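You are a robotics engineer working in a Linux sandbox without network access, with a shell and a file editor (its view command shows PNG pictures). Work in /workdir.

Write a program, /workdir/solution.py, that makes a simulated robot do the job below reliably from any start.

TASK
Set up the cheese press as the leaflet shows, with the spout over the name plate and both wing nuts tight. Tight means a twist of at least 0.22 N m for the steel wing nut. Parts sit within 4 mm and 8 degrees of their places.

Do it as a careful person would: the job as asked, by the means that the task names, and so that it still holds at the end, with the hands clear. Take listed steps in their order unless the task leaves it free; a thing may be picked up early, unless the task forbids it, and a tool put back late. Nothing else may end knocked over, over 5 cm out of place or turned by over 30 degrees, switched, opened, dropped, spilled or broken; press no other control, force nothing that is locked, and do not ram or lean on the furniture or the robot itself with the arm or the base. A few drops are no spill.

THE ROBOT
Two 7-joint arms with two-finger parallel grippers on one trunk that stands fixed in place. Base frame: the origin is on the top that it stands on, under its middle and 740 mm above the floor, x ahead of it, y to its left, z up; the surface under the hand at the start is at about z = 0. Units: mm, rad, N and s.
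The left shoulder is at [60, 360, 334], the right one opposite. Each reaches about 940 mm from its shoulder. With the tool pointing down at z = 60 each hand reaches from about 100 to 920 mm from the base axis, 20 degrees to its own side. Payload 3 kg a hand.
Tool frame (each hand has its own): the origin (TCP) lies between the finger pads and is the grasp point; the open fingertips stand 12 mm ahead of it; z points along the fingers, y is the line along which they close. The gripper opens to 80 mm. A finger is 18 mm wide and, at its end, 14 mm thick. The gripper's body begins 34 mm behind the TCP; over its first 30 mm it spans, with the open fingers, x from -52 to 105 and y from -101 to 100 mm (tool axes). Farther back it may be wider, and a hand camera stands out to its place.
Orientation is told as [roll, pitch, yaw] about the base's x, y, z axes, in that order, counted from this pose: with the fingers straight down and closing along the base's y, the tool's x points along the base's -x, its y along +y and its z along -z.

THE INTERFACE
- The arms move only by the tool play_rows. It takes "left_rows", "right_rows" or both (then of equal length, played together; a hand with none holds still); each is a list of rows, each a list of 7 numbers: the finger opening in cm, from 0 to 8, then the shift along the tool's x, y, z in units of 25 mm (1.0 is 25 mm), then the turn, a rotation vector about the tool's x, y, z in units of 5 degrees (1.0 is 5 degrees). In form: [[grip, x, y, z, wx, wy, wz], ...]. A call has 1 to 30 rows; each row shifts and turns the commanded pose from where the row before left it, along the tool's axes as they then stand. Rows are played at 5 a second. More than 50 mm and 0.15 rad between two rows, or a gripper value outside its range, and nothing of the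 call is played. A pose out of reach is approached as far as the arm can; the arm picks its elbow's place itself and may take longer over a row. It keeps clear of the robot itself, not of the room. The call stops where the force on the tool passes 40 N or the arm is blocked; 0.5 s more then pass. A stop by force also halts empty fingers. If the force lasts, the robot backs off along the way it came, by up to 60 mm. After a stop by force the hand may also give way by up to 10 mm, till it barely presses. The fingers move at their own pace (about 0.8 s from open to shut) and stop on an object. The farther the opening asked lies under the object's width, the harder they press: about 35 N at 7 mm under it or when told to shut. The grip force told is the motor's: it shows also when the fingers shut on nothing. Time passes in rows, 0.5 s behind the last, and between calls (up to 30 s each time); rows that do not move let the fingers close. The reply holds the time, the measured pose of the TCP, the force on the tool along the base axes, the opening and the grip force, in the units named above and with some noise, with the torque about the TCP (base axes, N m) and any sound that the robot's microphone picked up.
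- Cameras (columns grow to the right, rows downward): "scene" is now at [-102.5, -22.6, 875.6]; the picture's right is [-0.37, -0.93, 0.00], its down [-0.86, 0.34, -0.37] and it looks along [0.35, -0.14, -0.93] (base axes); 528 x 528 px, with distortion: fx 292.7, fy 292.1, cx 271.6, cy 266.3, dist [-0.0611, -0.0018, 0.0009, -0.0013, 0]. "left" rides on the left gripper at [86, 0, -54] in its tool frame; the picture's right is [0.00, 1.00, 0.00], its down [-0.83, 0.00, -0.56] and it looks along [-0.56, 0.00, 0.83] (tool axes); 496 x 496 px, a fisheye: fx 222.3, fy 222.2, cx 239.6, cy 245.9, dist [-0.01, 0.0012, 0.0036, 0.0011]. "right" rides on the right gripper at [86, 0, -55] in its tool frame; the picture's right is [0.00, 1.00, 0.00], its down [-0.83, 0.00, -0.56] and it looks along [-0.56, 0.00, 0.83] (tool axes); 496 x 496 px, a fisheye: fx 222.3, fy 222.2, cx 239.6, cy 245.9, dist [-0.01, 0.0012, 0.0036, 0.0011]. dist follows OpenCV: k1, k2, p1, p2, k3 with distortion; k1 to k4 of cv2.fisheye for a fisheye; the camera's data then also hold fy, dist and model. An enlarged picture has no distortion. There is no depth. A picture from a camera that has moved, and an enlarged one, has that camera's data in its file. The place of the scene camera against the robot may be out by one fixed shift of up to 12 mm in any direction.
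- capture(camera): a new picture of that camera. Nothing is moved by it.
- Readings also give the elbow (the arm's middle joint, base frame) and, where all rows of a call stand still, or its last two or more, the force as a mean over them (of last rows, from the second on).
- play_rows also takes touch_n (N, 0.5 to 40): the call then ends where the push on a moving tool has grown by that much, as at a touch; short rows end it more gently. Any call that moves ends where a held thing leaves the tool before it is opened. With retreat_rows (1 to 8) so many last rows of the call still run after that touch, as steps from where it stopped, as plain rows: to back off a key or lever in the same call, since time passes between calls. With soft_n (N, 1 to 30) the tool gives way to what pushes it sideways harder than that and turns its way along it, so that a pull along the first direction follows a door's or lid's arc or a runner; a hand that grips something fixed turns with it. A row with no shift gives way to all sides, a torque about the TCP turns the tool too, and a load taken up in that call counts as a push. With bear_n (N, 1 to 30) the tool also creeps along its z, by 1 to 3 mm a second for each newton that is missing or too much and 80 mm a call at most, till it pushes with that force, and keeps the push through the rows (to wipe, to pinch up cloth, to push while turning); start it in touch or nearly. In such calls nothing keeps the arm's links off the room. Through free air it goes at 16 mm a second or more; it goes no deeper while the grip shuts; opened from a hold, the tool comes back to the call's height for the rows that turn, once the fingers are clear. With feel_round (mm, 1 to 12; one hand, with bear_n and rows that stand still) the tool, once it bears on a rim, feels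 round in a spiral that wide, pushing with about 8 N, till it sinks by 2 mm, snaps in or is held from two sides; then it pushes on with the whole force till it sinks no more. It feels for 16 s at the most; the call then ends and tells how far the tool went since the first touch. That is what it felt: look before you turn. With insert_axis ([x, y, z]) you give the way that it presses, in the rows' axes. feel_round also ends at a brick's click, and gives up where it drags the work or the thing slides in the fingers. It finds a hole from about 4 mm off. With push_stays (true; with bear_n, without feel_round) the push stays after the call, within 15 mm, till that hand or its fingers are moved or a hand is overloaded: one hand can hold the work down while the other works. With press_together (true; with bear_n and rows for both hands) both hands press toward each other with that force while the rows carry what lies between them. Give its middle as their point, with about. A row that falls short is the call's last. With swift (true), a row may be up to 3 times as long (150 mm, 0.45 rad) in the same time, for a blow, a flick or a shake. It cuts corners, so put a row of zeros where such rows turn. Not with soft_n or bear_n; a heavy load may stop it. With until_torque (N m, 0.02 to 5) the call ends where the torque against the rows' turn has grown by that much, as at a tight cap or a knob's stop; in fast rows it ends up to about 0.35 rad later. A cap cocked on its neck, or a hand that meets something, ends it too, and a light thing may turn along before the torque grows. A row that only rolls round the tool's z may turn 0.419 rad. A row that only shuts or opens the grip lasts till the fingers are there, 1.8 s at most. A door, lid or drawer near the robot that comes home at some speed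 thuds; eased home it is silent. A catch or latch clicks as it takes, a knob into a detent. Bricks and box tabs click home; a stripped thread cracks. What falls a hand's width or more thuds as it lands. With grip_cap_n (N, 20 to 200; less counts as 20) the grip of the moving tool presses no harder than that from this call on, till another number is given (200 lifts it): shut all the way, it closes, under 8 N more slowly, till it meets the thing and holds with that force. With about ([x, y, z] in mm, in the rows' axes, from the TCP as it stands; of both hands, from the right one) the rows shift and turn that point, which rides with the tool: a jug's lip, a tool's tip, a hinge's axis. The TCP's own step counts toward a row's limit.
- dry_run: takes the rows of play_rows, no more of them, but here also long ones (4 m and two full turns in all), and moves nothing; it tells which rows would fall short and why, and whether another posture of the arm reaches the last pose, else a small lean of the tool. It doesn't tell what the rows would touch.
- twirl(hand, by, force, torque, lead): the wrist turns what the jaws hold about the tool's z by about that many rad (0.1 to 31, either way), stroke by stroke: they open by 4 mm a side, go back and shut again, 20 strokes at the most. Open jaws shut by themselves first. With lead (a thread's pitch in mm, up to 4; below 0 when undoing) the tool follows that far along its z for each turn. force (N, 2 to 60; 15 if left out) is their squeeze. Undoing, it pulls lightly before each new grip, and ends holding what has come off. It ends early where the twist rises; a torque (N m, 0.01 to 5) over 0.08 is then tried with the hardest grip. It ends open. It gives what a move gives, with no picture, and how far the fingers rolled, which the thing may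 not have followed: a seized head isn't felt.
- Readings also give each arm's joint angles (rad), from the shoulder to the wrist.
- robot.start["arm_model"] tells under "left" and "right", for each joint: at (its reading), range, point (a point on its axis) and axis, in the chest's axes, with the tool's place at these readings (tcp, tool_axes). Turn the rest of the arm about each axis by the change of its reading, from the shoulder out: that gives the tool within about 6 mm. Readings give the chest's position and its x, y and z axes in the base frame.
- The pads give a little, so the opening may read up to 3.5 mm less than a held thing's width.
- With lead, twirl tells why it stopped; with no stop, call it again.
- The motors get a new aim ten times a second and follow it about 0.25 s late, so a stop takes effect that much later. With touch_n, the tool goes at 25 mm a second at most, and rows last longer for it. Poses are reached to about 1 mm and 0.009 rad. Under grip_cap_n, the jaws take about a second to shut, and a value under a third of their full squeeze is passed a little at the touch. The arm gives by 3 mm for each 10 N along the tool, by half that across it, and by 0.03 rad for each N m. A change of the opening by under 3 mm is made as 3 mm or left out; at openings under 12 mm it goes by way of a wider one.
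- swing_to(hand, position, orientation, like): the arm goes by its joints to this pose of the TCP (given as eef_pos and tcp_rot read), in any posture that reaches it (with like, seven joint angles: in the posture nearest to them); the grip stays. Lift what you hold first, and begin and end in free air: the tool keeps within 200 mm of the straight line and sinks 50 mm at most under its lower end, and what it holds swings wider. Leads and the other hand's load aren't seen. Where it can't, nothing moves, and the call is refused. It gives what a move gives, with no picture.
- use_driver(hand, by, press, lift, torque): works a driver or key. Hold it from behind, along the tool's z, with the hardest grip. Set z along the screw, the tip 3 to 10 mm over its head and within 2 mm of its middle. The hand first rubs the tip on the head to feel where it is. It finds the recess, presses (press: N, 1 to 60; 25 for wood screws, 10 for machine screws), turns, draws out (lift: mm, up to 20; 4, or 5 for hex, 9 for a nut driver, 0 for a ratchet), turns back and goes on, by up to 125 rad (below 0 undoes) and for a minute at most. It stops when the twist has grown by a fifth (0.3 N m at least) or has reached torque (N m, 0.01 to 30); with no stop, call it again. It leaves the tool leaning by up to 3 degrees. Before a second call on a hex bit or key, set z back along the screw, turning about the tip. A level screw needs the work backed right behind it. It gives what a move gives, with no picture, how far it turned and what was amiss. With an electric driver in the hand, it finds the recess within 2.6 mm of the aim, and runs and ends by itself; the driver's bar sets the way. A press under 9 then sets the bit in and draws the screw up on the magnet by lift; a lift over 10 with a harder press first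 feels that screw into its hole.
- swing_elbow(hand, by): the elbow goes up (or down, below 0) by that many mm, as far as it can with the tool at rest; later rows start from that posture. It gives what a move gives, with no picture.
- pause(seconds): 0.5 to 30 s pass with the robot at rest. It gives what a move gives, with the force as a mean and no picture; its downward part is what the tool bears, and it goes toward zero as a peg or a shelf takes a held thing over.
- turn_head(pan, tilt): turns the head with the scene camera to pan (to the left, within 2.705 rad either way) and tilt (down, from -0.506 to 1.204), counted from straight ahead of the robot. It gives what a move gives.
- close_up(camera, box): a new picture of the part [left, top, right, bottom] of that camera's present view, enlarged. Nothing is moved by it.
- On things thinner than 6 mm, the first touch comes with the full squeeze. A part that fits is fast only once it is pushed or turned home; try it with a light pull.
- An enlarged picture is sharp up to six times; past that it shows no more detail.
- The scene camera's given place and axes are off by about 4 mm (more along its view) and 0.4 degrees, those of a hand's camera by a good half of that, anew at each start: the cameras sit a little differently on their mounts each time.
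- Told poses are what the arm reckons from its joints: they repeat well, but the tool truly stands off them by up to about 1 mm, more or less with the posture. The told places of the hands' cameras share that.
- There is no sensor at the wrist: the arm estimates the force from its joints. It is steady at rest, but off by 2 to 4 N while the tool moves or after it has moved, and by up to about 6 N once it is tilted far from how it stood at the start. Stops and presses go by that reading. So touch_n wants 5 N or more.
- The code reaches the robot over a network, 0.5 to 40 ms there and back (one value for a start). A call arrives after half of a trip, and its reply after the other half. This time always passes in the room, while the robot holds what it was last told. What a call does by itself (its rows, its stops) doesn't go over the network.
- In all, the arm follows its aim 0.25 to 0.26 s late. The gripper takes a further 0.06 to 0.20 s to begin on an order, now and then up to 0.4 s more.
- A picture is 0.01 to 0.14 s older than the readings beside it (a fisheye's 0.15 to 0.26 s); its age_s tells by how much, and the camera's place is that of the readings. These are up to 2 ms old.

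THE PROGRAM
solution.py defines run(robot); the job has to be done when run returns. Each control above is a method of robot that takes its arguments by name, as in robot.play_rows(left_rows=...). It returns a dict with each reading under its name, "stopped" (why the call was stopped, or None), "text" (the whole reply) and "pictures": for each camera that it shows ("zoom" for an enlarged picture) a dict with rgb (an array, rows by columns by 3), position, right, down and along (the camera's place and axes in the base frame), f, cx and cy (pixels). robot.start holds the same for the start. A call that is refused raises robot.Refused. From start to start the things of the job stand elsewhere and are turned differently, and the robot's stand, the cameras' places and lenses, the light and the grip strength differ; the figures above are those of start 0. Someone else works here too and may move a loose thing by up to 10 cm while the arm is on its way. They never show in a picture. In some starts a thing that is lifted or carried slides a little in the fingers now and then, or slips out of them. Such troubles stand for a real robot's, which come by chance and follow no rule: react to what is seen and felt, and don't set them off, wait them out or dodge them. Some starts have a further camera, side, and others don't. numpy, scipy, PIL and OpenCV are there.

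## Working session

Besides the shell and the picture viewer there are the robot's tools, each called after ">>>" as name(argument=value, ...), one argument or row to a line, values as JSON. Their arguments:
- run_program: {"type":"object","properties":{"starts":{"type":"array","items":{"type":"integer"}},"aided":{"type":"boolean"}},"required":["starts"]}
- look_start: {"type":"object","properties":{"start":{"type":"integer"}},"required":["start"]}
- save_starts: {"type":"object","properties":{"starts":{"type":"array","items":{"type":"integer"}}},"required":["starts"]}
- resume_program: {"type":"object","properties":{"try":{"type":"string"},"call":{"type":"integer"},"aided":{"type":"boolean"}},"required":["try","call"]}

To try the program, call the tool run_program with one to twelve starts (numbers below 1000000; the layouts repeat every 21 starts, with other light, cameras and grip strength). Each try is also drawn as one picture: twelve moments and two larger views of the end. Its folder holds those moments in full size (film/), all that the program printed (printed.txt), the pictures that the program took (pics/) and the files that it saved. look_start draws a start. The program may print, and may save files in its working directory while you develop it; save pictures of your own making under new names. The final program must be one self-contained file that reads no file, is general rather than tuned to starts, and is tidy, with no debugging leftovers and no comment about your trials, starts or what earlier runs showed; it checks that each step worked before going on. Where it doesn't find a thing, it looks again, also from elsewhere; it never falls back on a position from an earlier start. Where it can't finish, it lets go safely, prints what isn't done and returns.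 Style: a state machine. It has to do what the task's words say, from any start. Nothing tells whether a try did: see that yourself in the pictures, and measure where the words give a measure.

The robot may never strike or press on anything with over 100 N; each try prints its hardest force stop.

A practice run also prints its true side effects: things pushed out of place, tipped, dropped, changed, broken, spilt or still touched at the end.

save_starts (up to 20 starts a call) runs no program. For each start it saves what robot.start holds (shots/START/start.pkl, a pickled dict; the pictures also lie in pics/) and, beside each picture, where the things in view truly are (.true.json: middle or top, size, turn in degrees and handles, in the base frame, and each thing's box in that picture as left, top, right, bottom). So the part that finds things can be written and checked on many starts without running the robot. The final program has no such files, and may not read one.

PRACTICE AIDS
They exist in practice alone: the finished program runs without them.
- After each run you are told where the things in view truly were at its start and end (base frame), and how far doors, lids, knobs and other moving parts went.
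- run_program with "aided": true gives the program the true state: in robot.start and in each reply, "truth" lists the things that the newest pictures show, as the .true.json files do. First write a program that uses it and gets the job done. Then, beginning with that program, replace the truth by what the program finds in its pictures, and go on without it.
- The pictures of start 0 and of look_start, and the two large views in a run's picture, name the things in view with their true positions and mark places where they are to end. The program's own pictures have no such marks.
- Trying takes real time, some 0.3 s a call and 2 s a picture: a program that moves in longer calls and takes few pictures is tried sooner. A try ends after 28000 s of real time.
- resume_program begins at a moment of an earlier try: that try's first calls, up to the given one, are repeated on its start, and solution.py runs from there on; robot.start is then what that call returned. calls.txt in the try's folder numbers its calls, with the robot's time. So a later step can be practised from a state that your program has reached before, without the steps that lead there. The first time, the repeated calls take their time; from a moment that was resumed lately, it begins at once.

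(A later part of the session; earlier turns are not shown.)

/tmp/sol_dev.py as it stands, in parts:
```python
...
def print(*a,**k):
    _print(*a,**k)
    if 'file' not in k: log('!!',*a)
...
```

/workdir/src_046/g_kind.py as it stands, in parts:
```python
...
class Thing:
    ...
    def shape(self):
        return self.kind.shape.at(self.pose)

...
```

View /workdir/runs/046_start163/film.png

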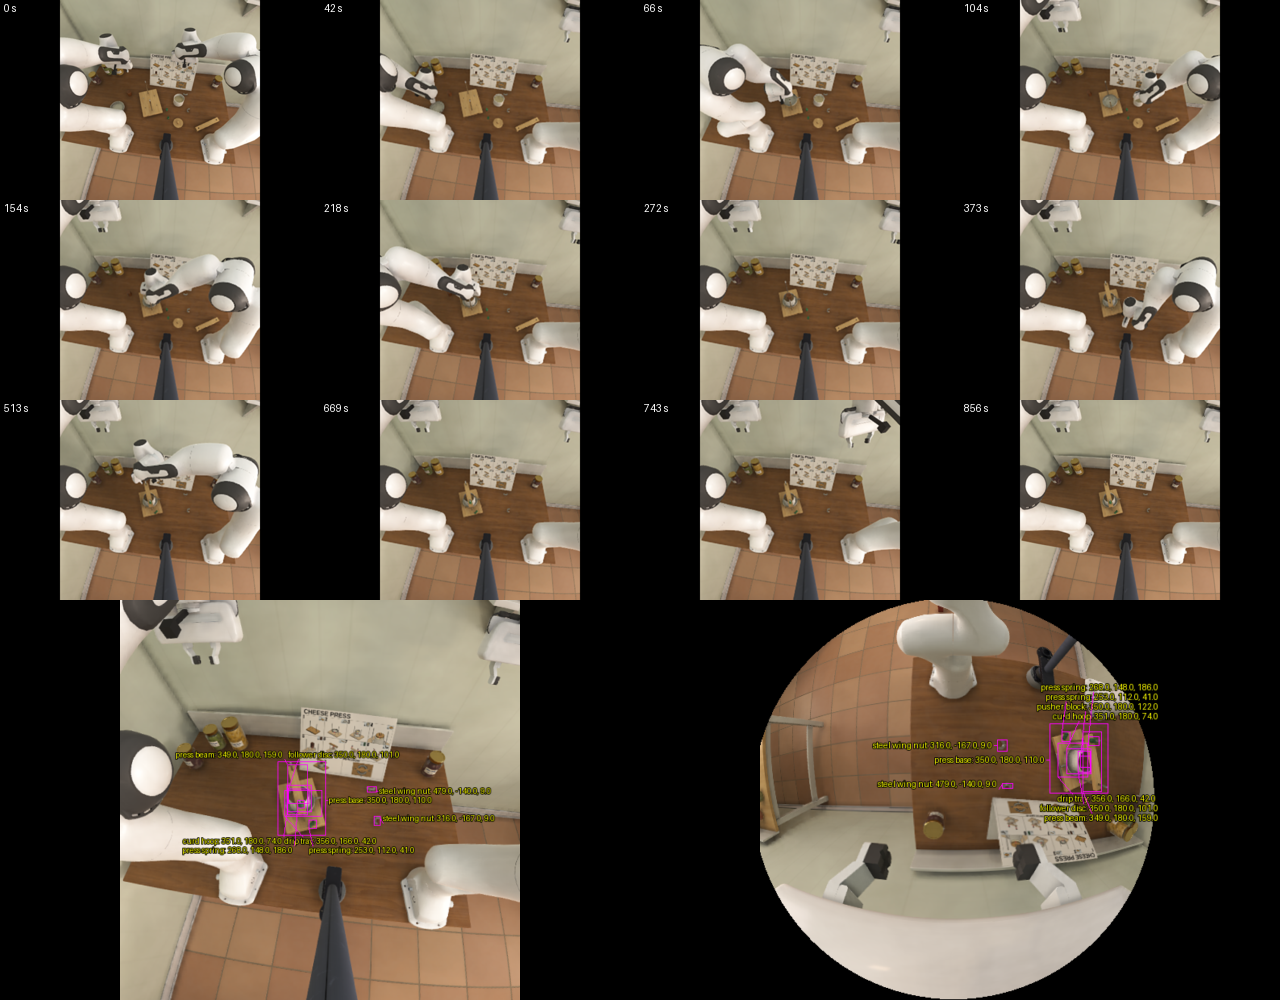

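```bash
cd /workdir && ls runs/046_start159; for s in 159 163; do echo == $s; cat runs/046_start$s/printed.txt | cut -c1-200 | head -20; grep -n -i -E "force|stop" runs/046_start$s/calls.txt | grep -v -i -E "changed by as much|torque" | cut -c1-260 | head -12; done; head -5 runs/046_start159/calls.txt | cut -c1-250
cat > /tmp/meas.py <<'EOF'
import numpy as np
E={159:[(372,245,180),(373,258,180),(373,244),(373,244),(373,244),(373,245,-1),(284,246),(460,244),(284,246),(460,245)],
160:[(286,-72,2),(285,-87,2),(286,-72),(285,-71),(285,-71),(285,-71,-178),(198,-74),(373,-70),(374,-70),(198,-75)],
161:[(336,163,-105),(322,166,-105),(336,162),(336,163),(336,163),(336,162,-105),(314,77),(359,247),(358,248),(314,77)],
162:[(387,276,76),(400,271,72),(387,277),(386,276),(386,276),(386,276,76),(407,362),(366,191),(408,362),(366,191)],
164:[(379,171,-81),(364,170,-81),(379,172),(379,172),(379,172),(379,172,99),(393,84),(366,257),(393,84),(365,258)],
165:[(234,-178,0),(235,-193,0),(234,-177),(234,-178),(235,-177),(235,-178,-1),(146,-177),(323,-179),(146,-178),(322,-179)],
166:[(219,22,17),(223,8,17),(220,22),(219,22),(219,22),(218,22,-163),(303,48),(135,-2),(303,48),(135,-3)],
167:[(359,202,-95),(345,204,-95),(360,202),(360,203),(359,202),(359,202,-96),(351,115),(368,290),(351,115),(367,290)],
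168:[(311,-94,-94),(296,-93,-95),(311,-95),(312,-94),(313,-94),(311,-94,86),(317,-6),(306,-182),(305,-182),(316,-6)],
169:[(245,74,-157),(241,87,-158),(245,74),(245,74),(245,74),(244,73,-157),(164,39),(325,107),(164,39),(326,108)],
170:[(323,-91,180),(323,-77,179),(322,-90),(322,-91),(322,-91),(323,-90,180),(234,-90),(410,-92),(235,-90),(411,-91)]}
for s,e in E.items():
    b=np.array(e[0][:2],float);a=np.radians(e[0][2]);R=np.array([[np.cos(a),np.sin(a)],[-np.sin(a),np.cos(a)]])
    L=[R@(np.array(p[:2])-b) for p in e[1:]]
    d=[np.linalg.norm(L[0]-(0,-14.5))]+[np.linalg.norm(x) for x in L[1:5]]+[np.hypot(abs(x[0])-88,x[1]) for x in L[5:]]
    print(s,'worst mm %.1f'%max(d),'tray deg',(e[1][2]-e[0][2]+180)%360-180,'beam deg',(e[5][2]-e[0][2]+90)%180-90)
EOF
python3 /tmp/meas.py
python3 - <<'EOF'
import cv2,numpy as np
ims=[]
for s in (159,160,161,162,164,165,166,167,168,169,170):
    import glob
    f=sorted(glob.glob(f'/workdir/runs/046_start{s}/film/*.png'))[-1]
    im=cv2.imread(f); h=im.shape[0]
    im=cv2.resize(im[int(h*.3):int(h*.75),int(h*.25):int(h*.7)],(450,450),interpolation=cv2.INTER_CUBIC)
    cv2.putText(im,str(s),(5,22),cv2.FONT_HERSHEY_SIMPLEX,0.8,(0,255,255),2); ims.append(im)
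ims.append(np.zeros_like(ims[0]))
cv2.imwrite('/tmp/ends.png',np.vstack([np.hstack(ims[i:i+4]) for i in (0,4,8)]))
EOF
```

```text
calls.txt
film
film.png
pics
printed.txt
solution.py
== 159
The cheese press is set up, and both wing nuts are tight.
== 163
grasp: the right arm was hindered: stopped in row 5 (right hand): the held thing left the tool; the commanded pose is now the measured one
grasp: the right arm was hindered: stopped in row 6 (right hand): the held thing left the tool; the commanded pose is now the measured one
carry: the left arm was hindered: stopped (left hand): the held thing left the tool; the commanded pose is now the measured one
search_press: the spring is not to be seen
search_press: the spring is not to be seen
search_press: the spring is not to be seen
search_press: the spring is not to be seen
search_press: the spring is not to be seen
search_press: the spring is not to be seen
search_press: the spring is not to be seen
search_press: the spring is not to be seen
Not done: the spring is not in place; the wing nut is not in place; the wing nut is not in place; the wing nuts are not known to be tight
1 0.8 s play_rows
2 1.5 s play_rows
3 2.8 s play_rows
4 5.2 s swing_to
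5 6.8 s swing_to
159 worst mm 1.8 tray deg 0 beam deg -1
160 worst mm 1.6 tray deg 0 beam deg 0
161 worst mm 1.3 tray deg 0 beam deg 0
162 worst mm 1.8 tray deg -4 beam deg 0
164 worst mm 1.4 tray deg 0 beam deg 0
165 worst mm 1.4 tray deg 0 beam deg -1
166 worst mm 1.7 tray deg 0 beam deg 0
167 worst mm 1.4 tray deg 0 beam deg -1
168 worst mm 2.0 tray deg -1 beam deg 0
169 worst mm 1.7 tray deg -1 beam deg 0
170 worst mm 1.4 tray deg -1 beam deg 0
```

View /tmp/ends.png

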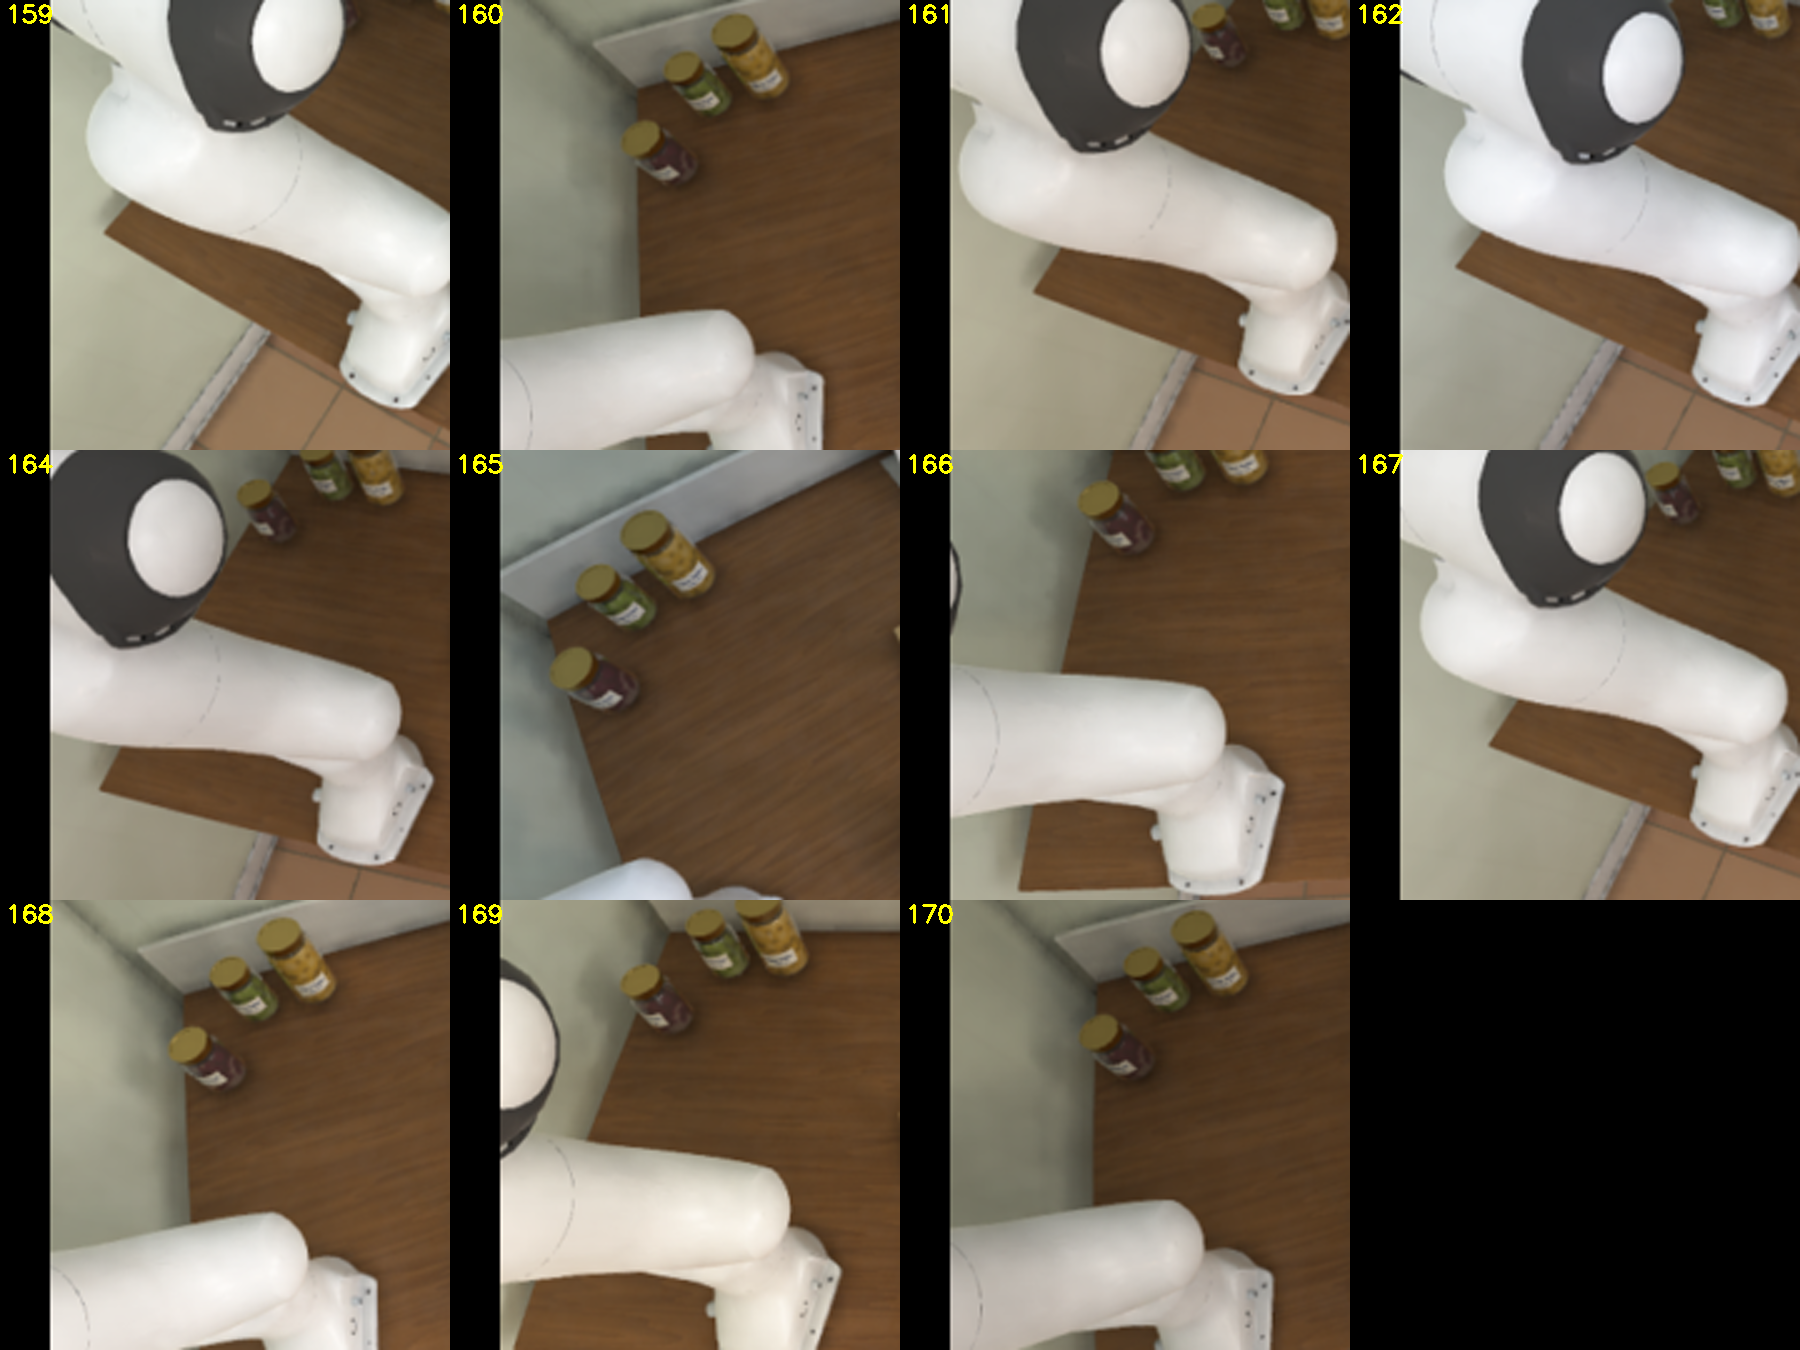

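```bash
cd /workdir && python3 - <<'EOF'
import cv2,numpy as np,glob
ims=[]
for s in (159,160,161,162,164,165,166,167,168,169,170):
    f=sorted(glob.glob(f'/workdir/runs/046_start{s}/film/*.png'))[-1]
    im=cv2.imread(f); h,w=im.shape[:2]; x0=(w-h)//2
    im=cv2.resize(im[int(h*.3):int(h*.72),x0+int(h*.29):x0+int(h*.71)],(450,450),interpolation=cv2.INTER_CUBIC)
    cv2.putText(im,str(s),(5,22),cv2.FONT_HERSHEY_SIMPLEX,0.8,(0,255,255),2); ims.append(im)
ims.append(np.zeros_like(ims[0]))
cv2.imwrite('/tmp/ends.png',np.vstack([np.hstack(ims[i:i+4]) for i in (0,4,8)]))
EOF
cmp solution.py runs/046_start170/solution.py && echo same; grep -n -E "open\(|pickle|truth|imwrite|start [0-9]|trial" solution.py; sed -n '/def feel_down/,/^    def /p;/    def roll/,/^    def /p' src/c_hand.py
```

```text
same
    def feel_down(self, goal, step=4.0, force=6.0):
        """Lowers the tool to the goal or till it touches; a touch counts once it is felt twice at one place."""
        for attempt in range(4):
            before = self.pose.p[2]
            stop = self.play(self.rows_to(goal, step), touch_n=force)
            if stop and "left the tool" in stop:
                raise Hindered(self, stop)
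            if not stop or self.pose.p[2] < goal.p[2] + 1 or (attempt and before - self.pose.p[2] < 3):
                return
            self.move(self.aim.shifted(UP * 1.5))

    def at_height(self, z):
    def roll(self, angle, pace, **options):
        """Rolls the tool about its z, clockwise seen from behind it; tells why it stopped, if it did."""
        count = int(abs(angle) / pace) + 1
        return self.play([self.row(spin=(0, 0, angle / count))] * count, **options)

    def jaws(self, opening):
```

View /tmp/ends.png

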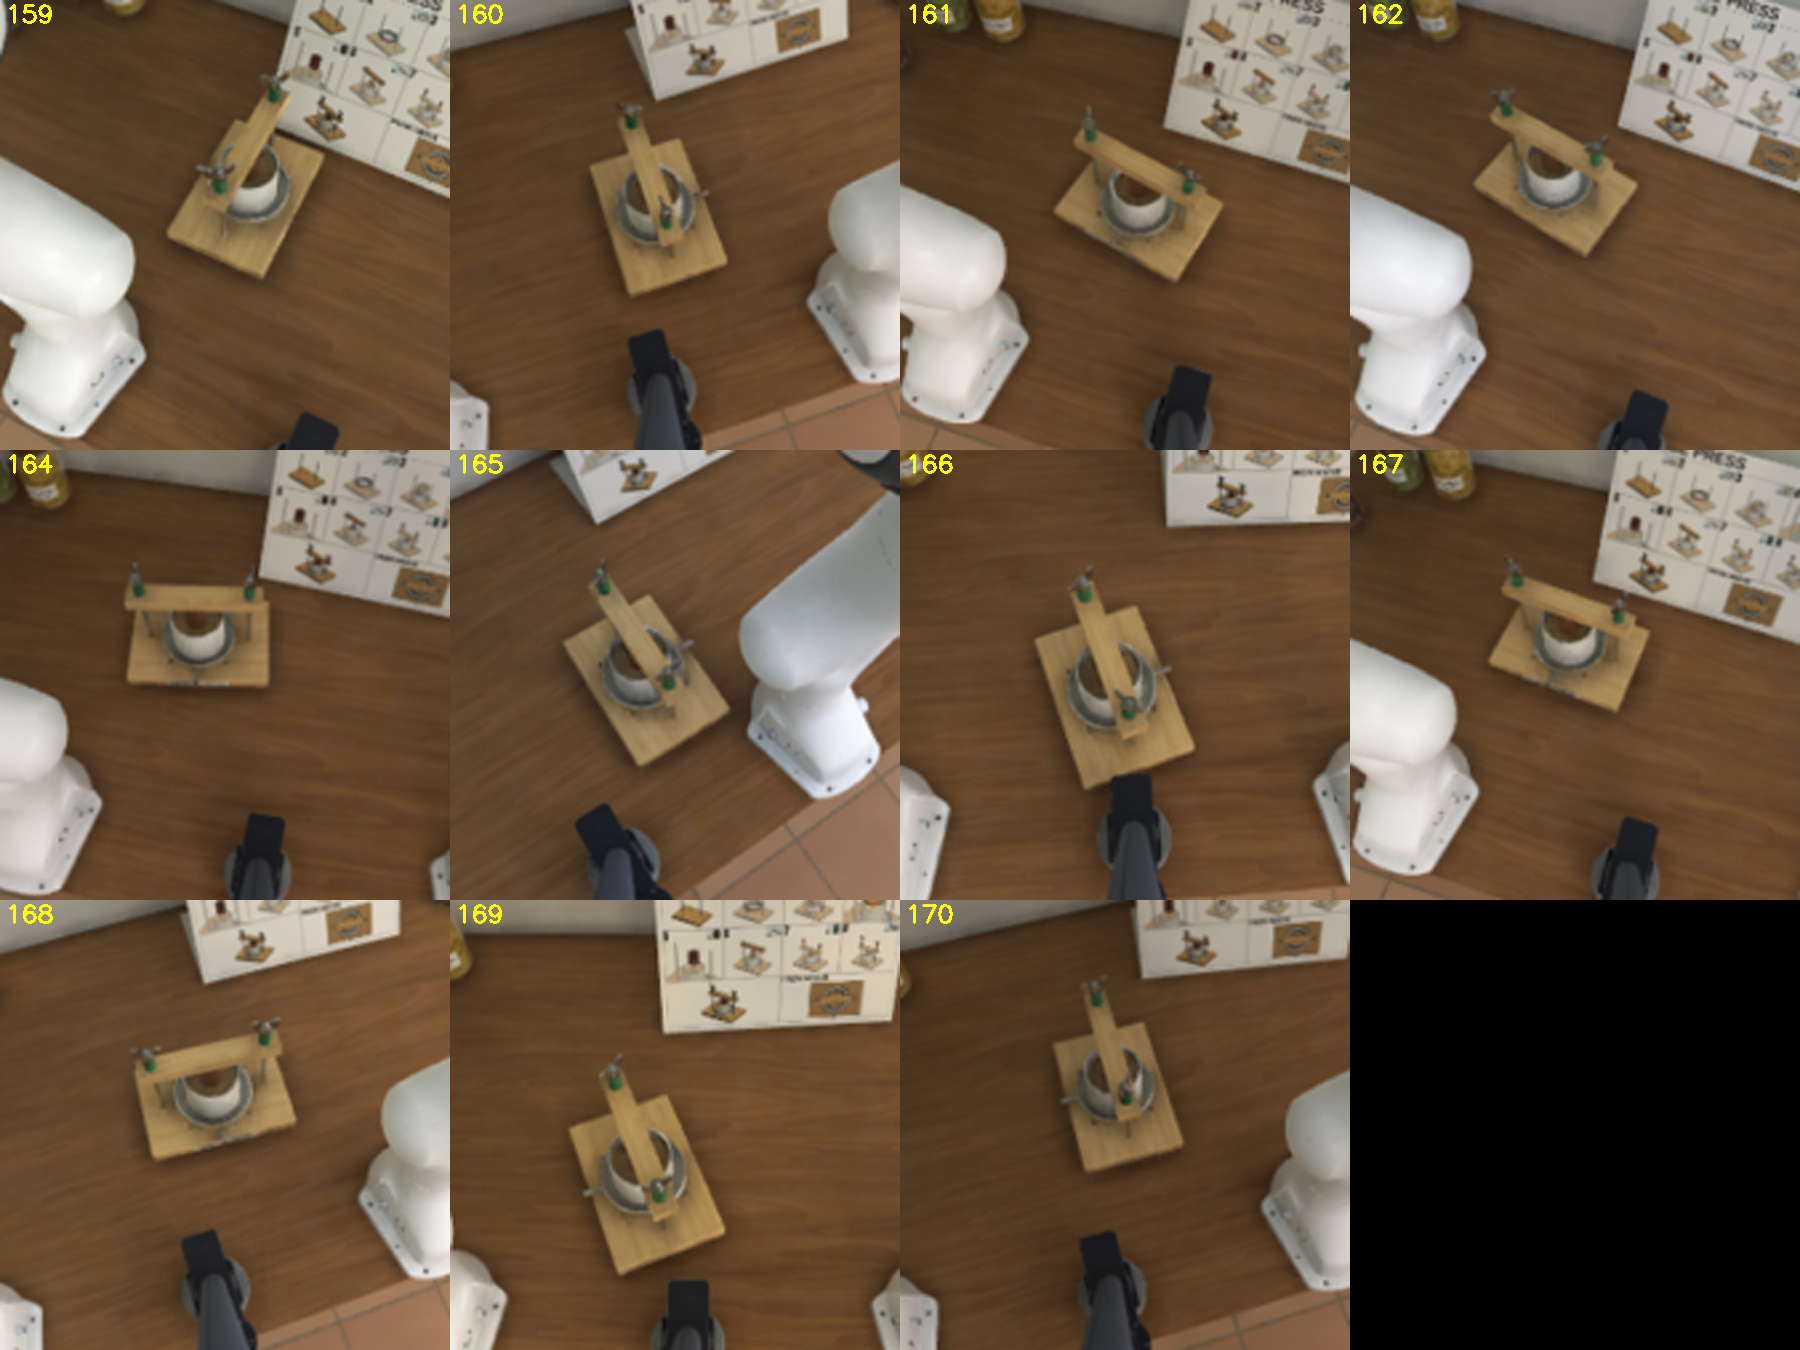

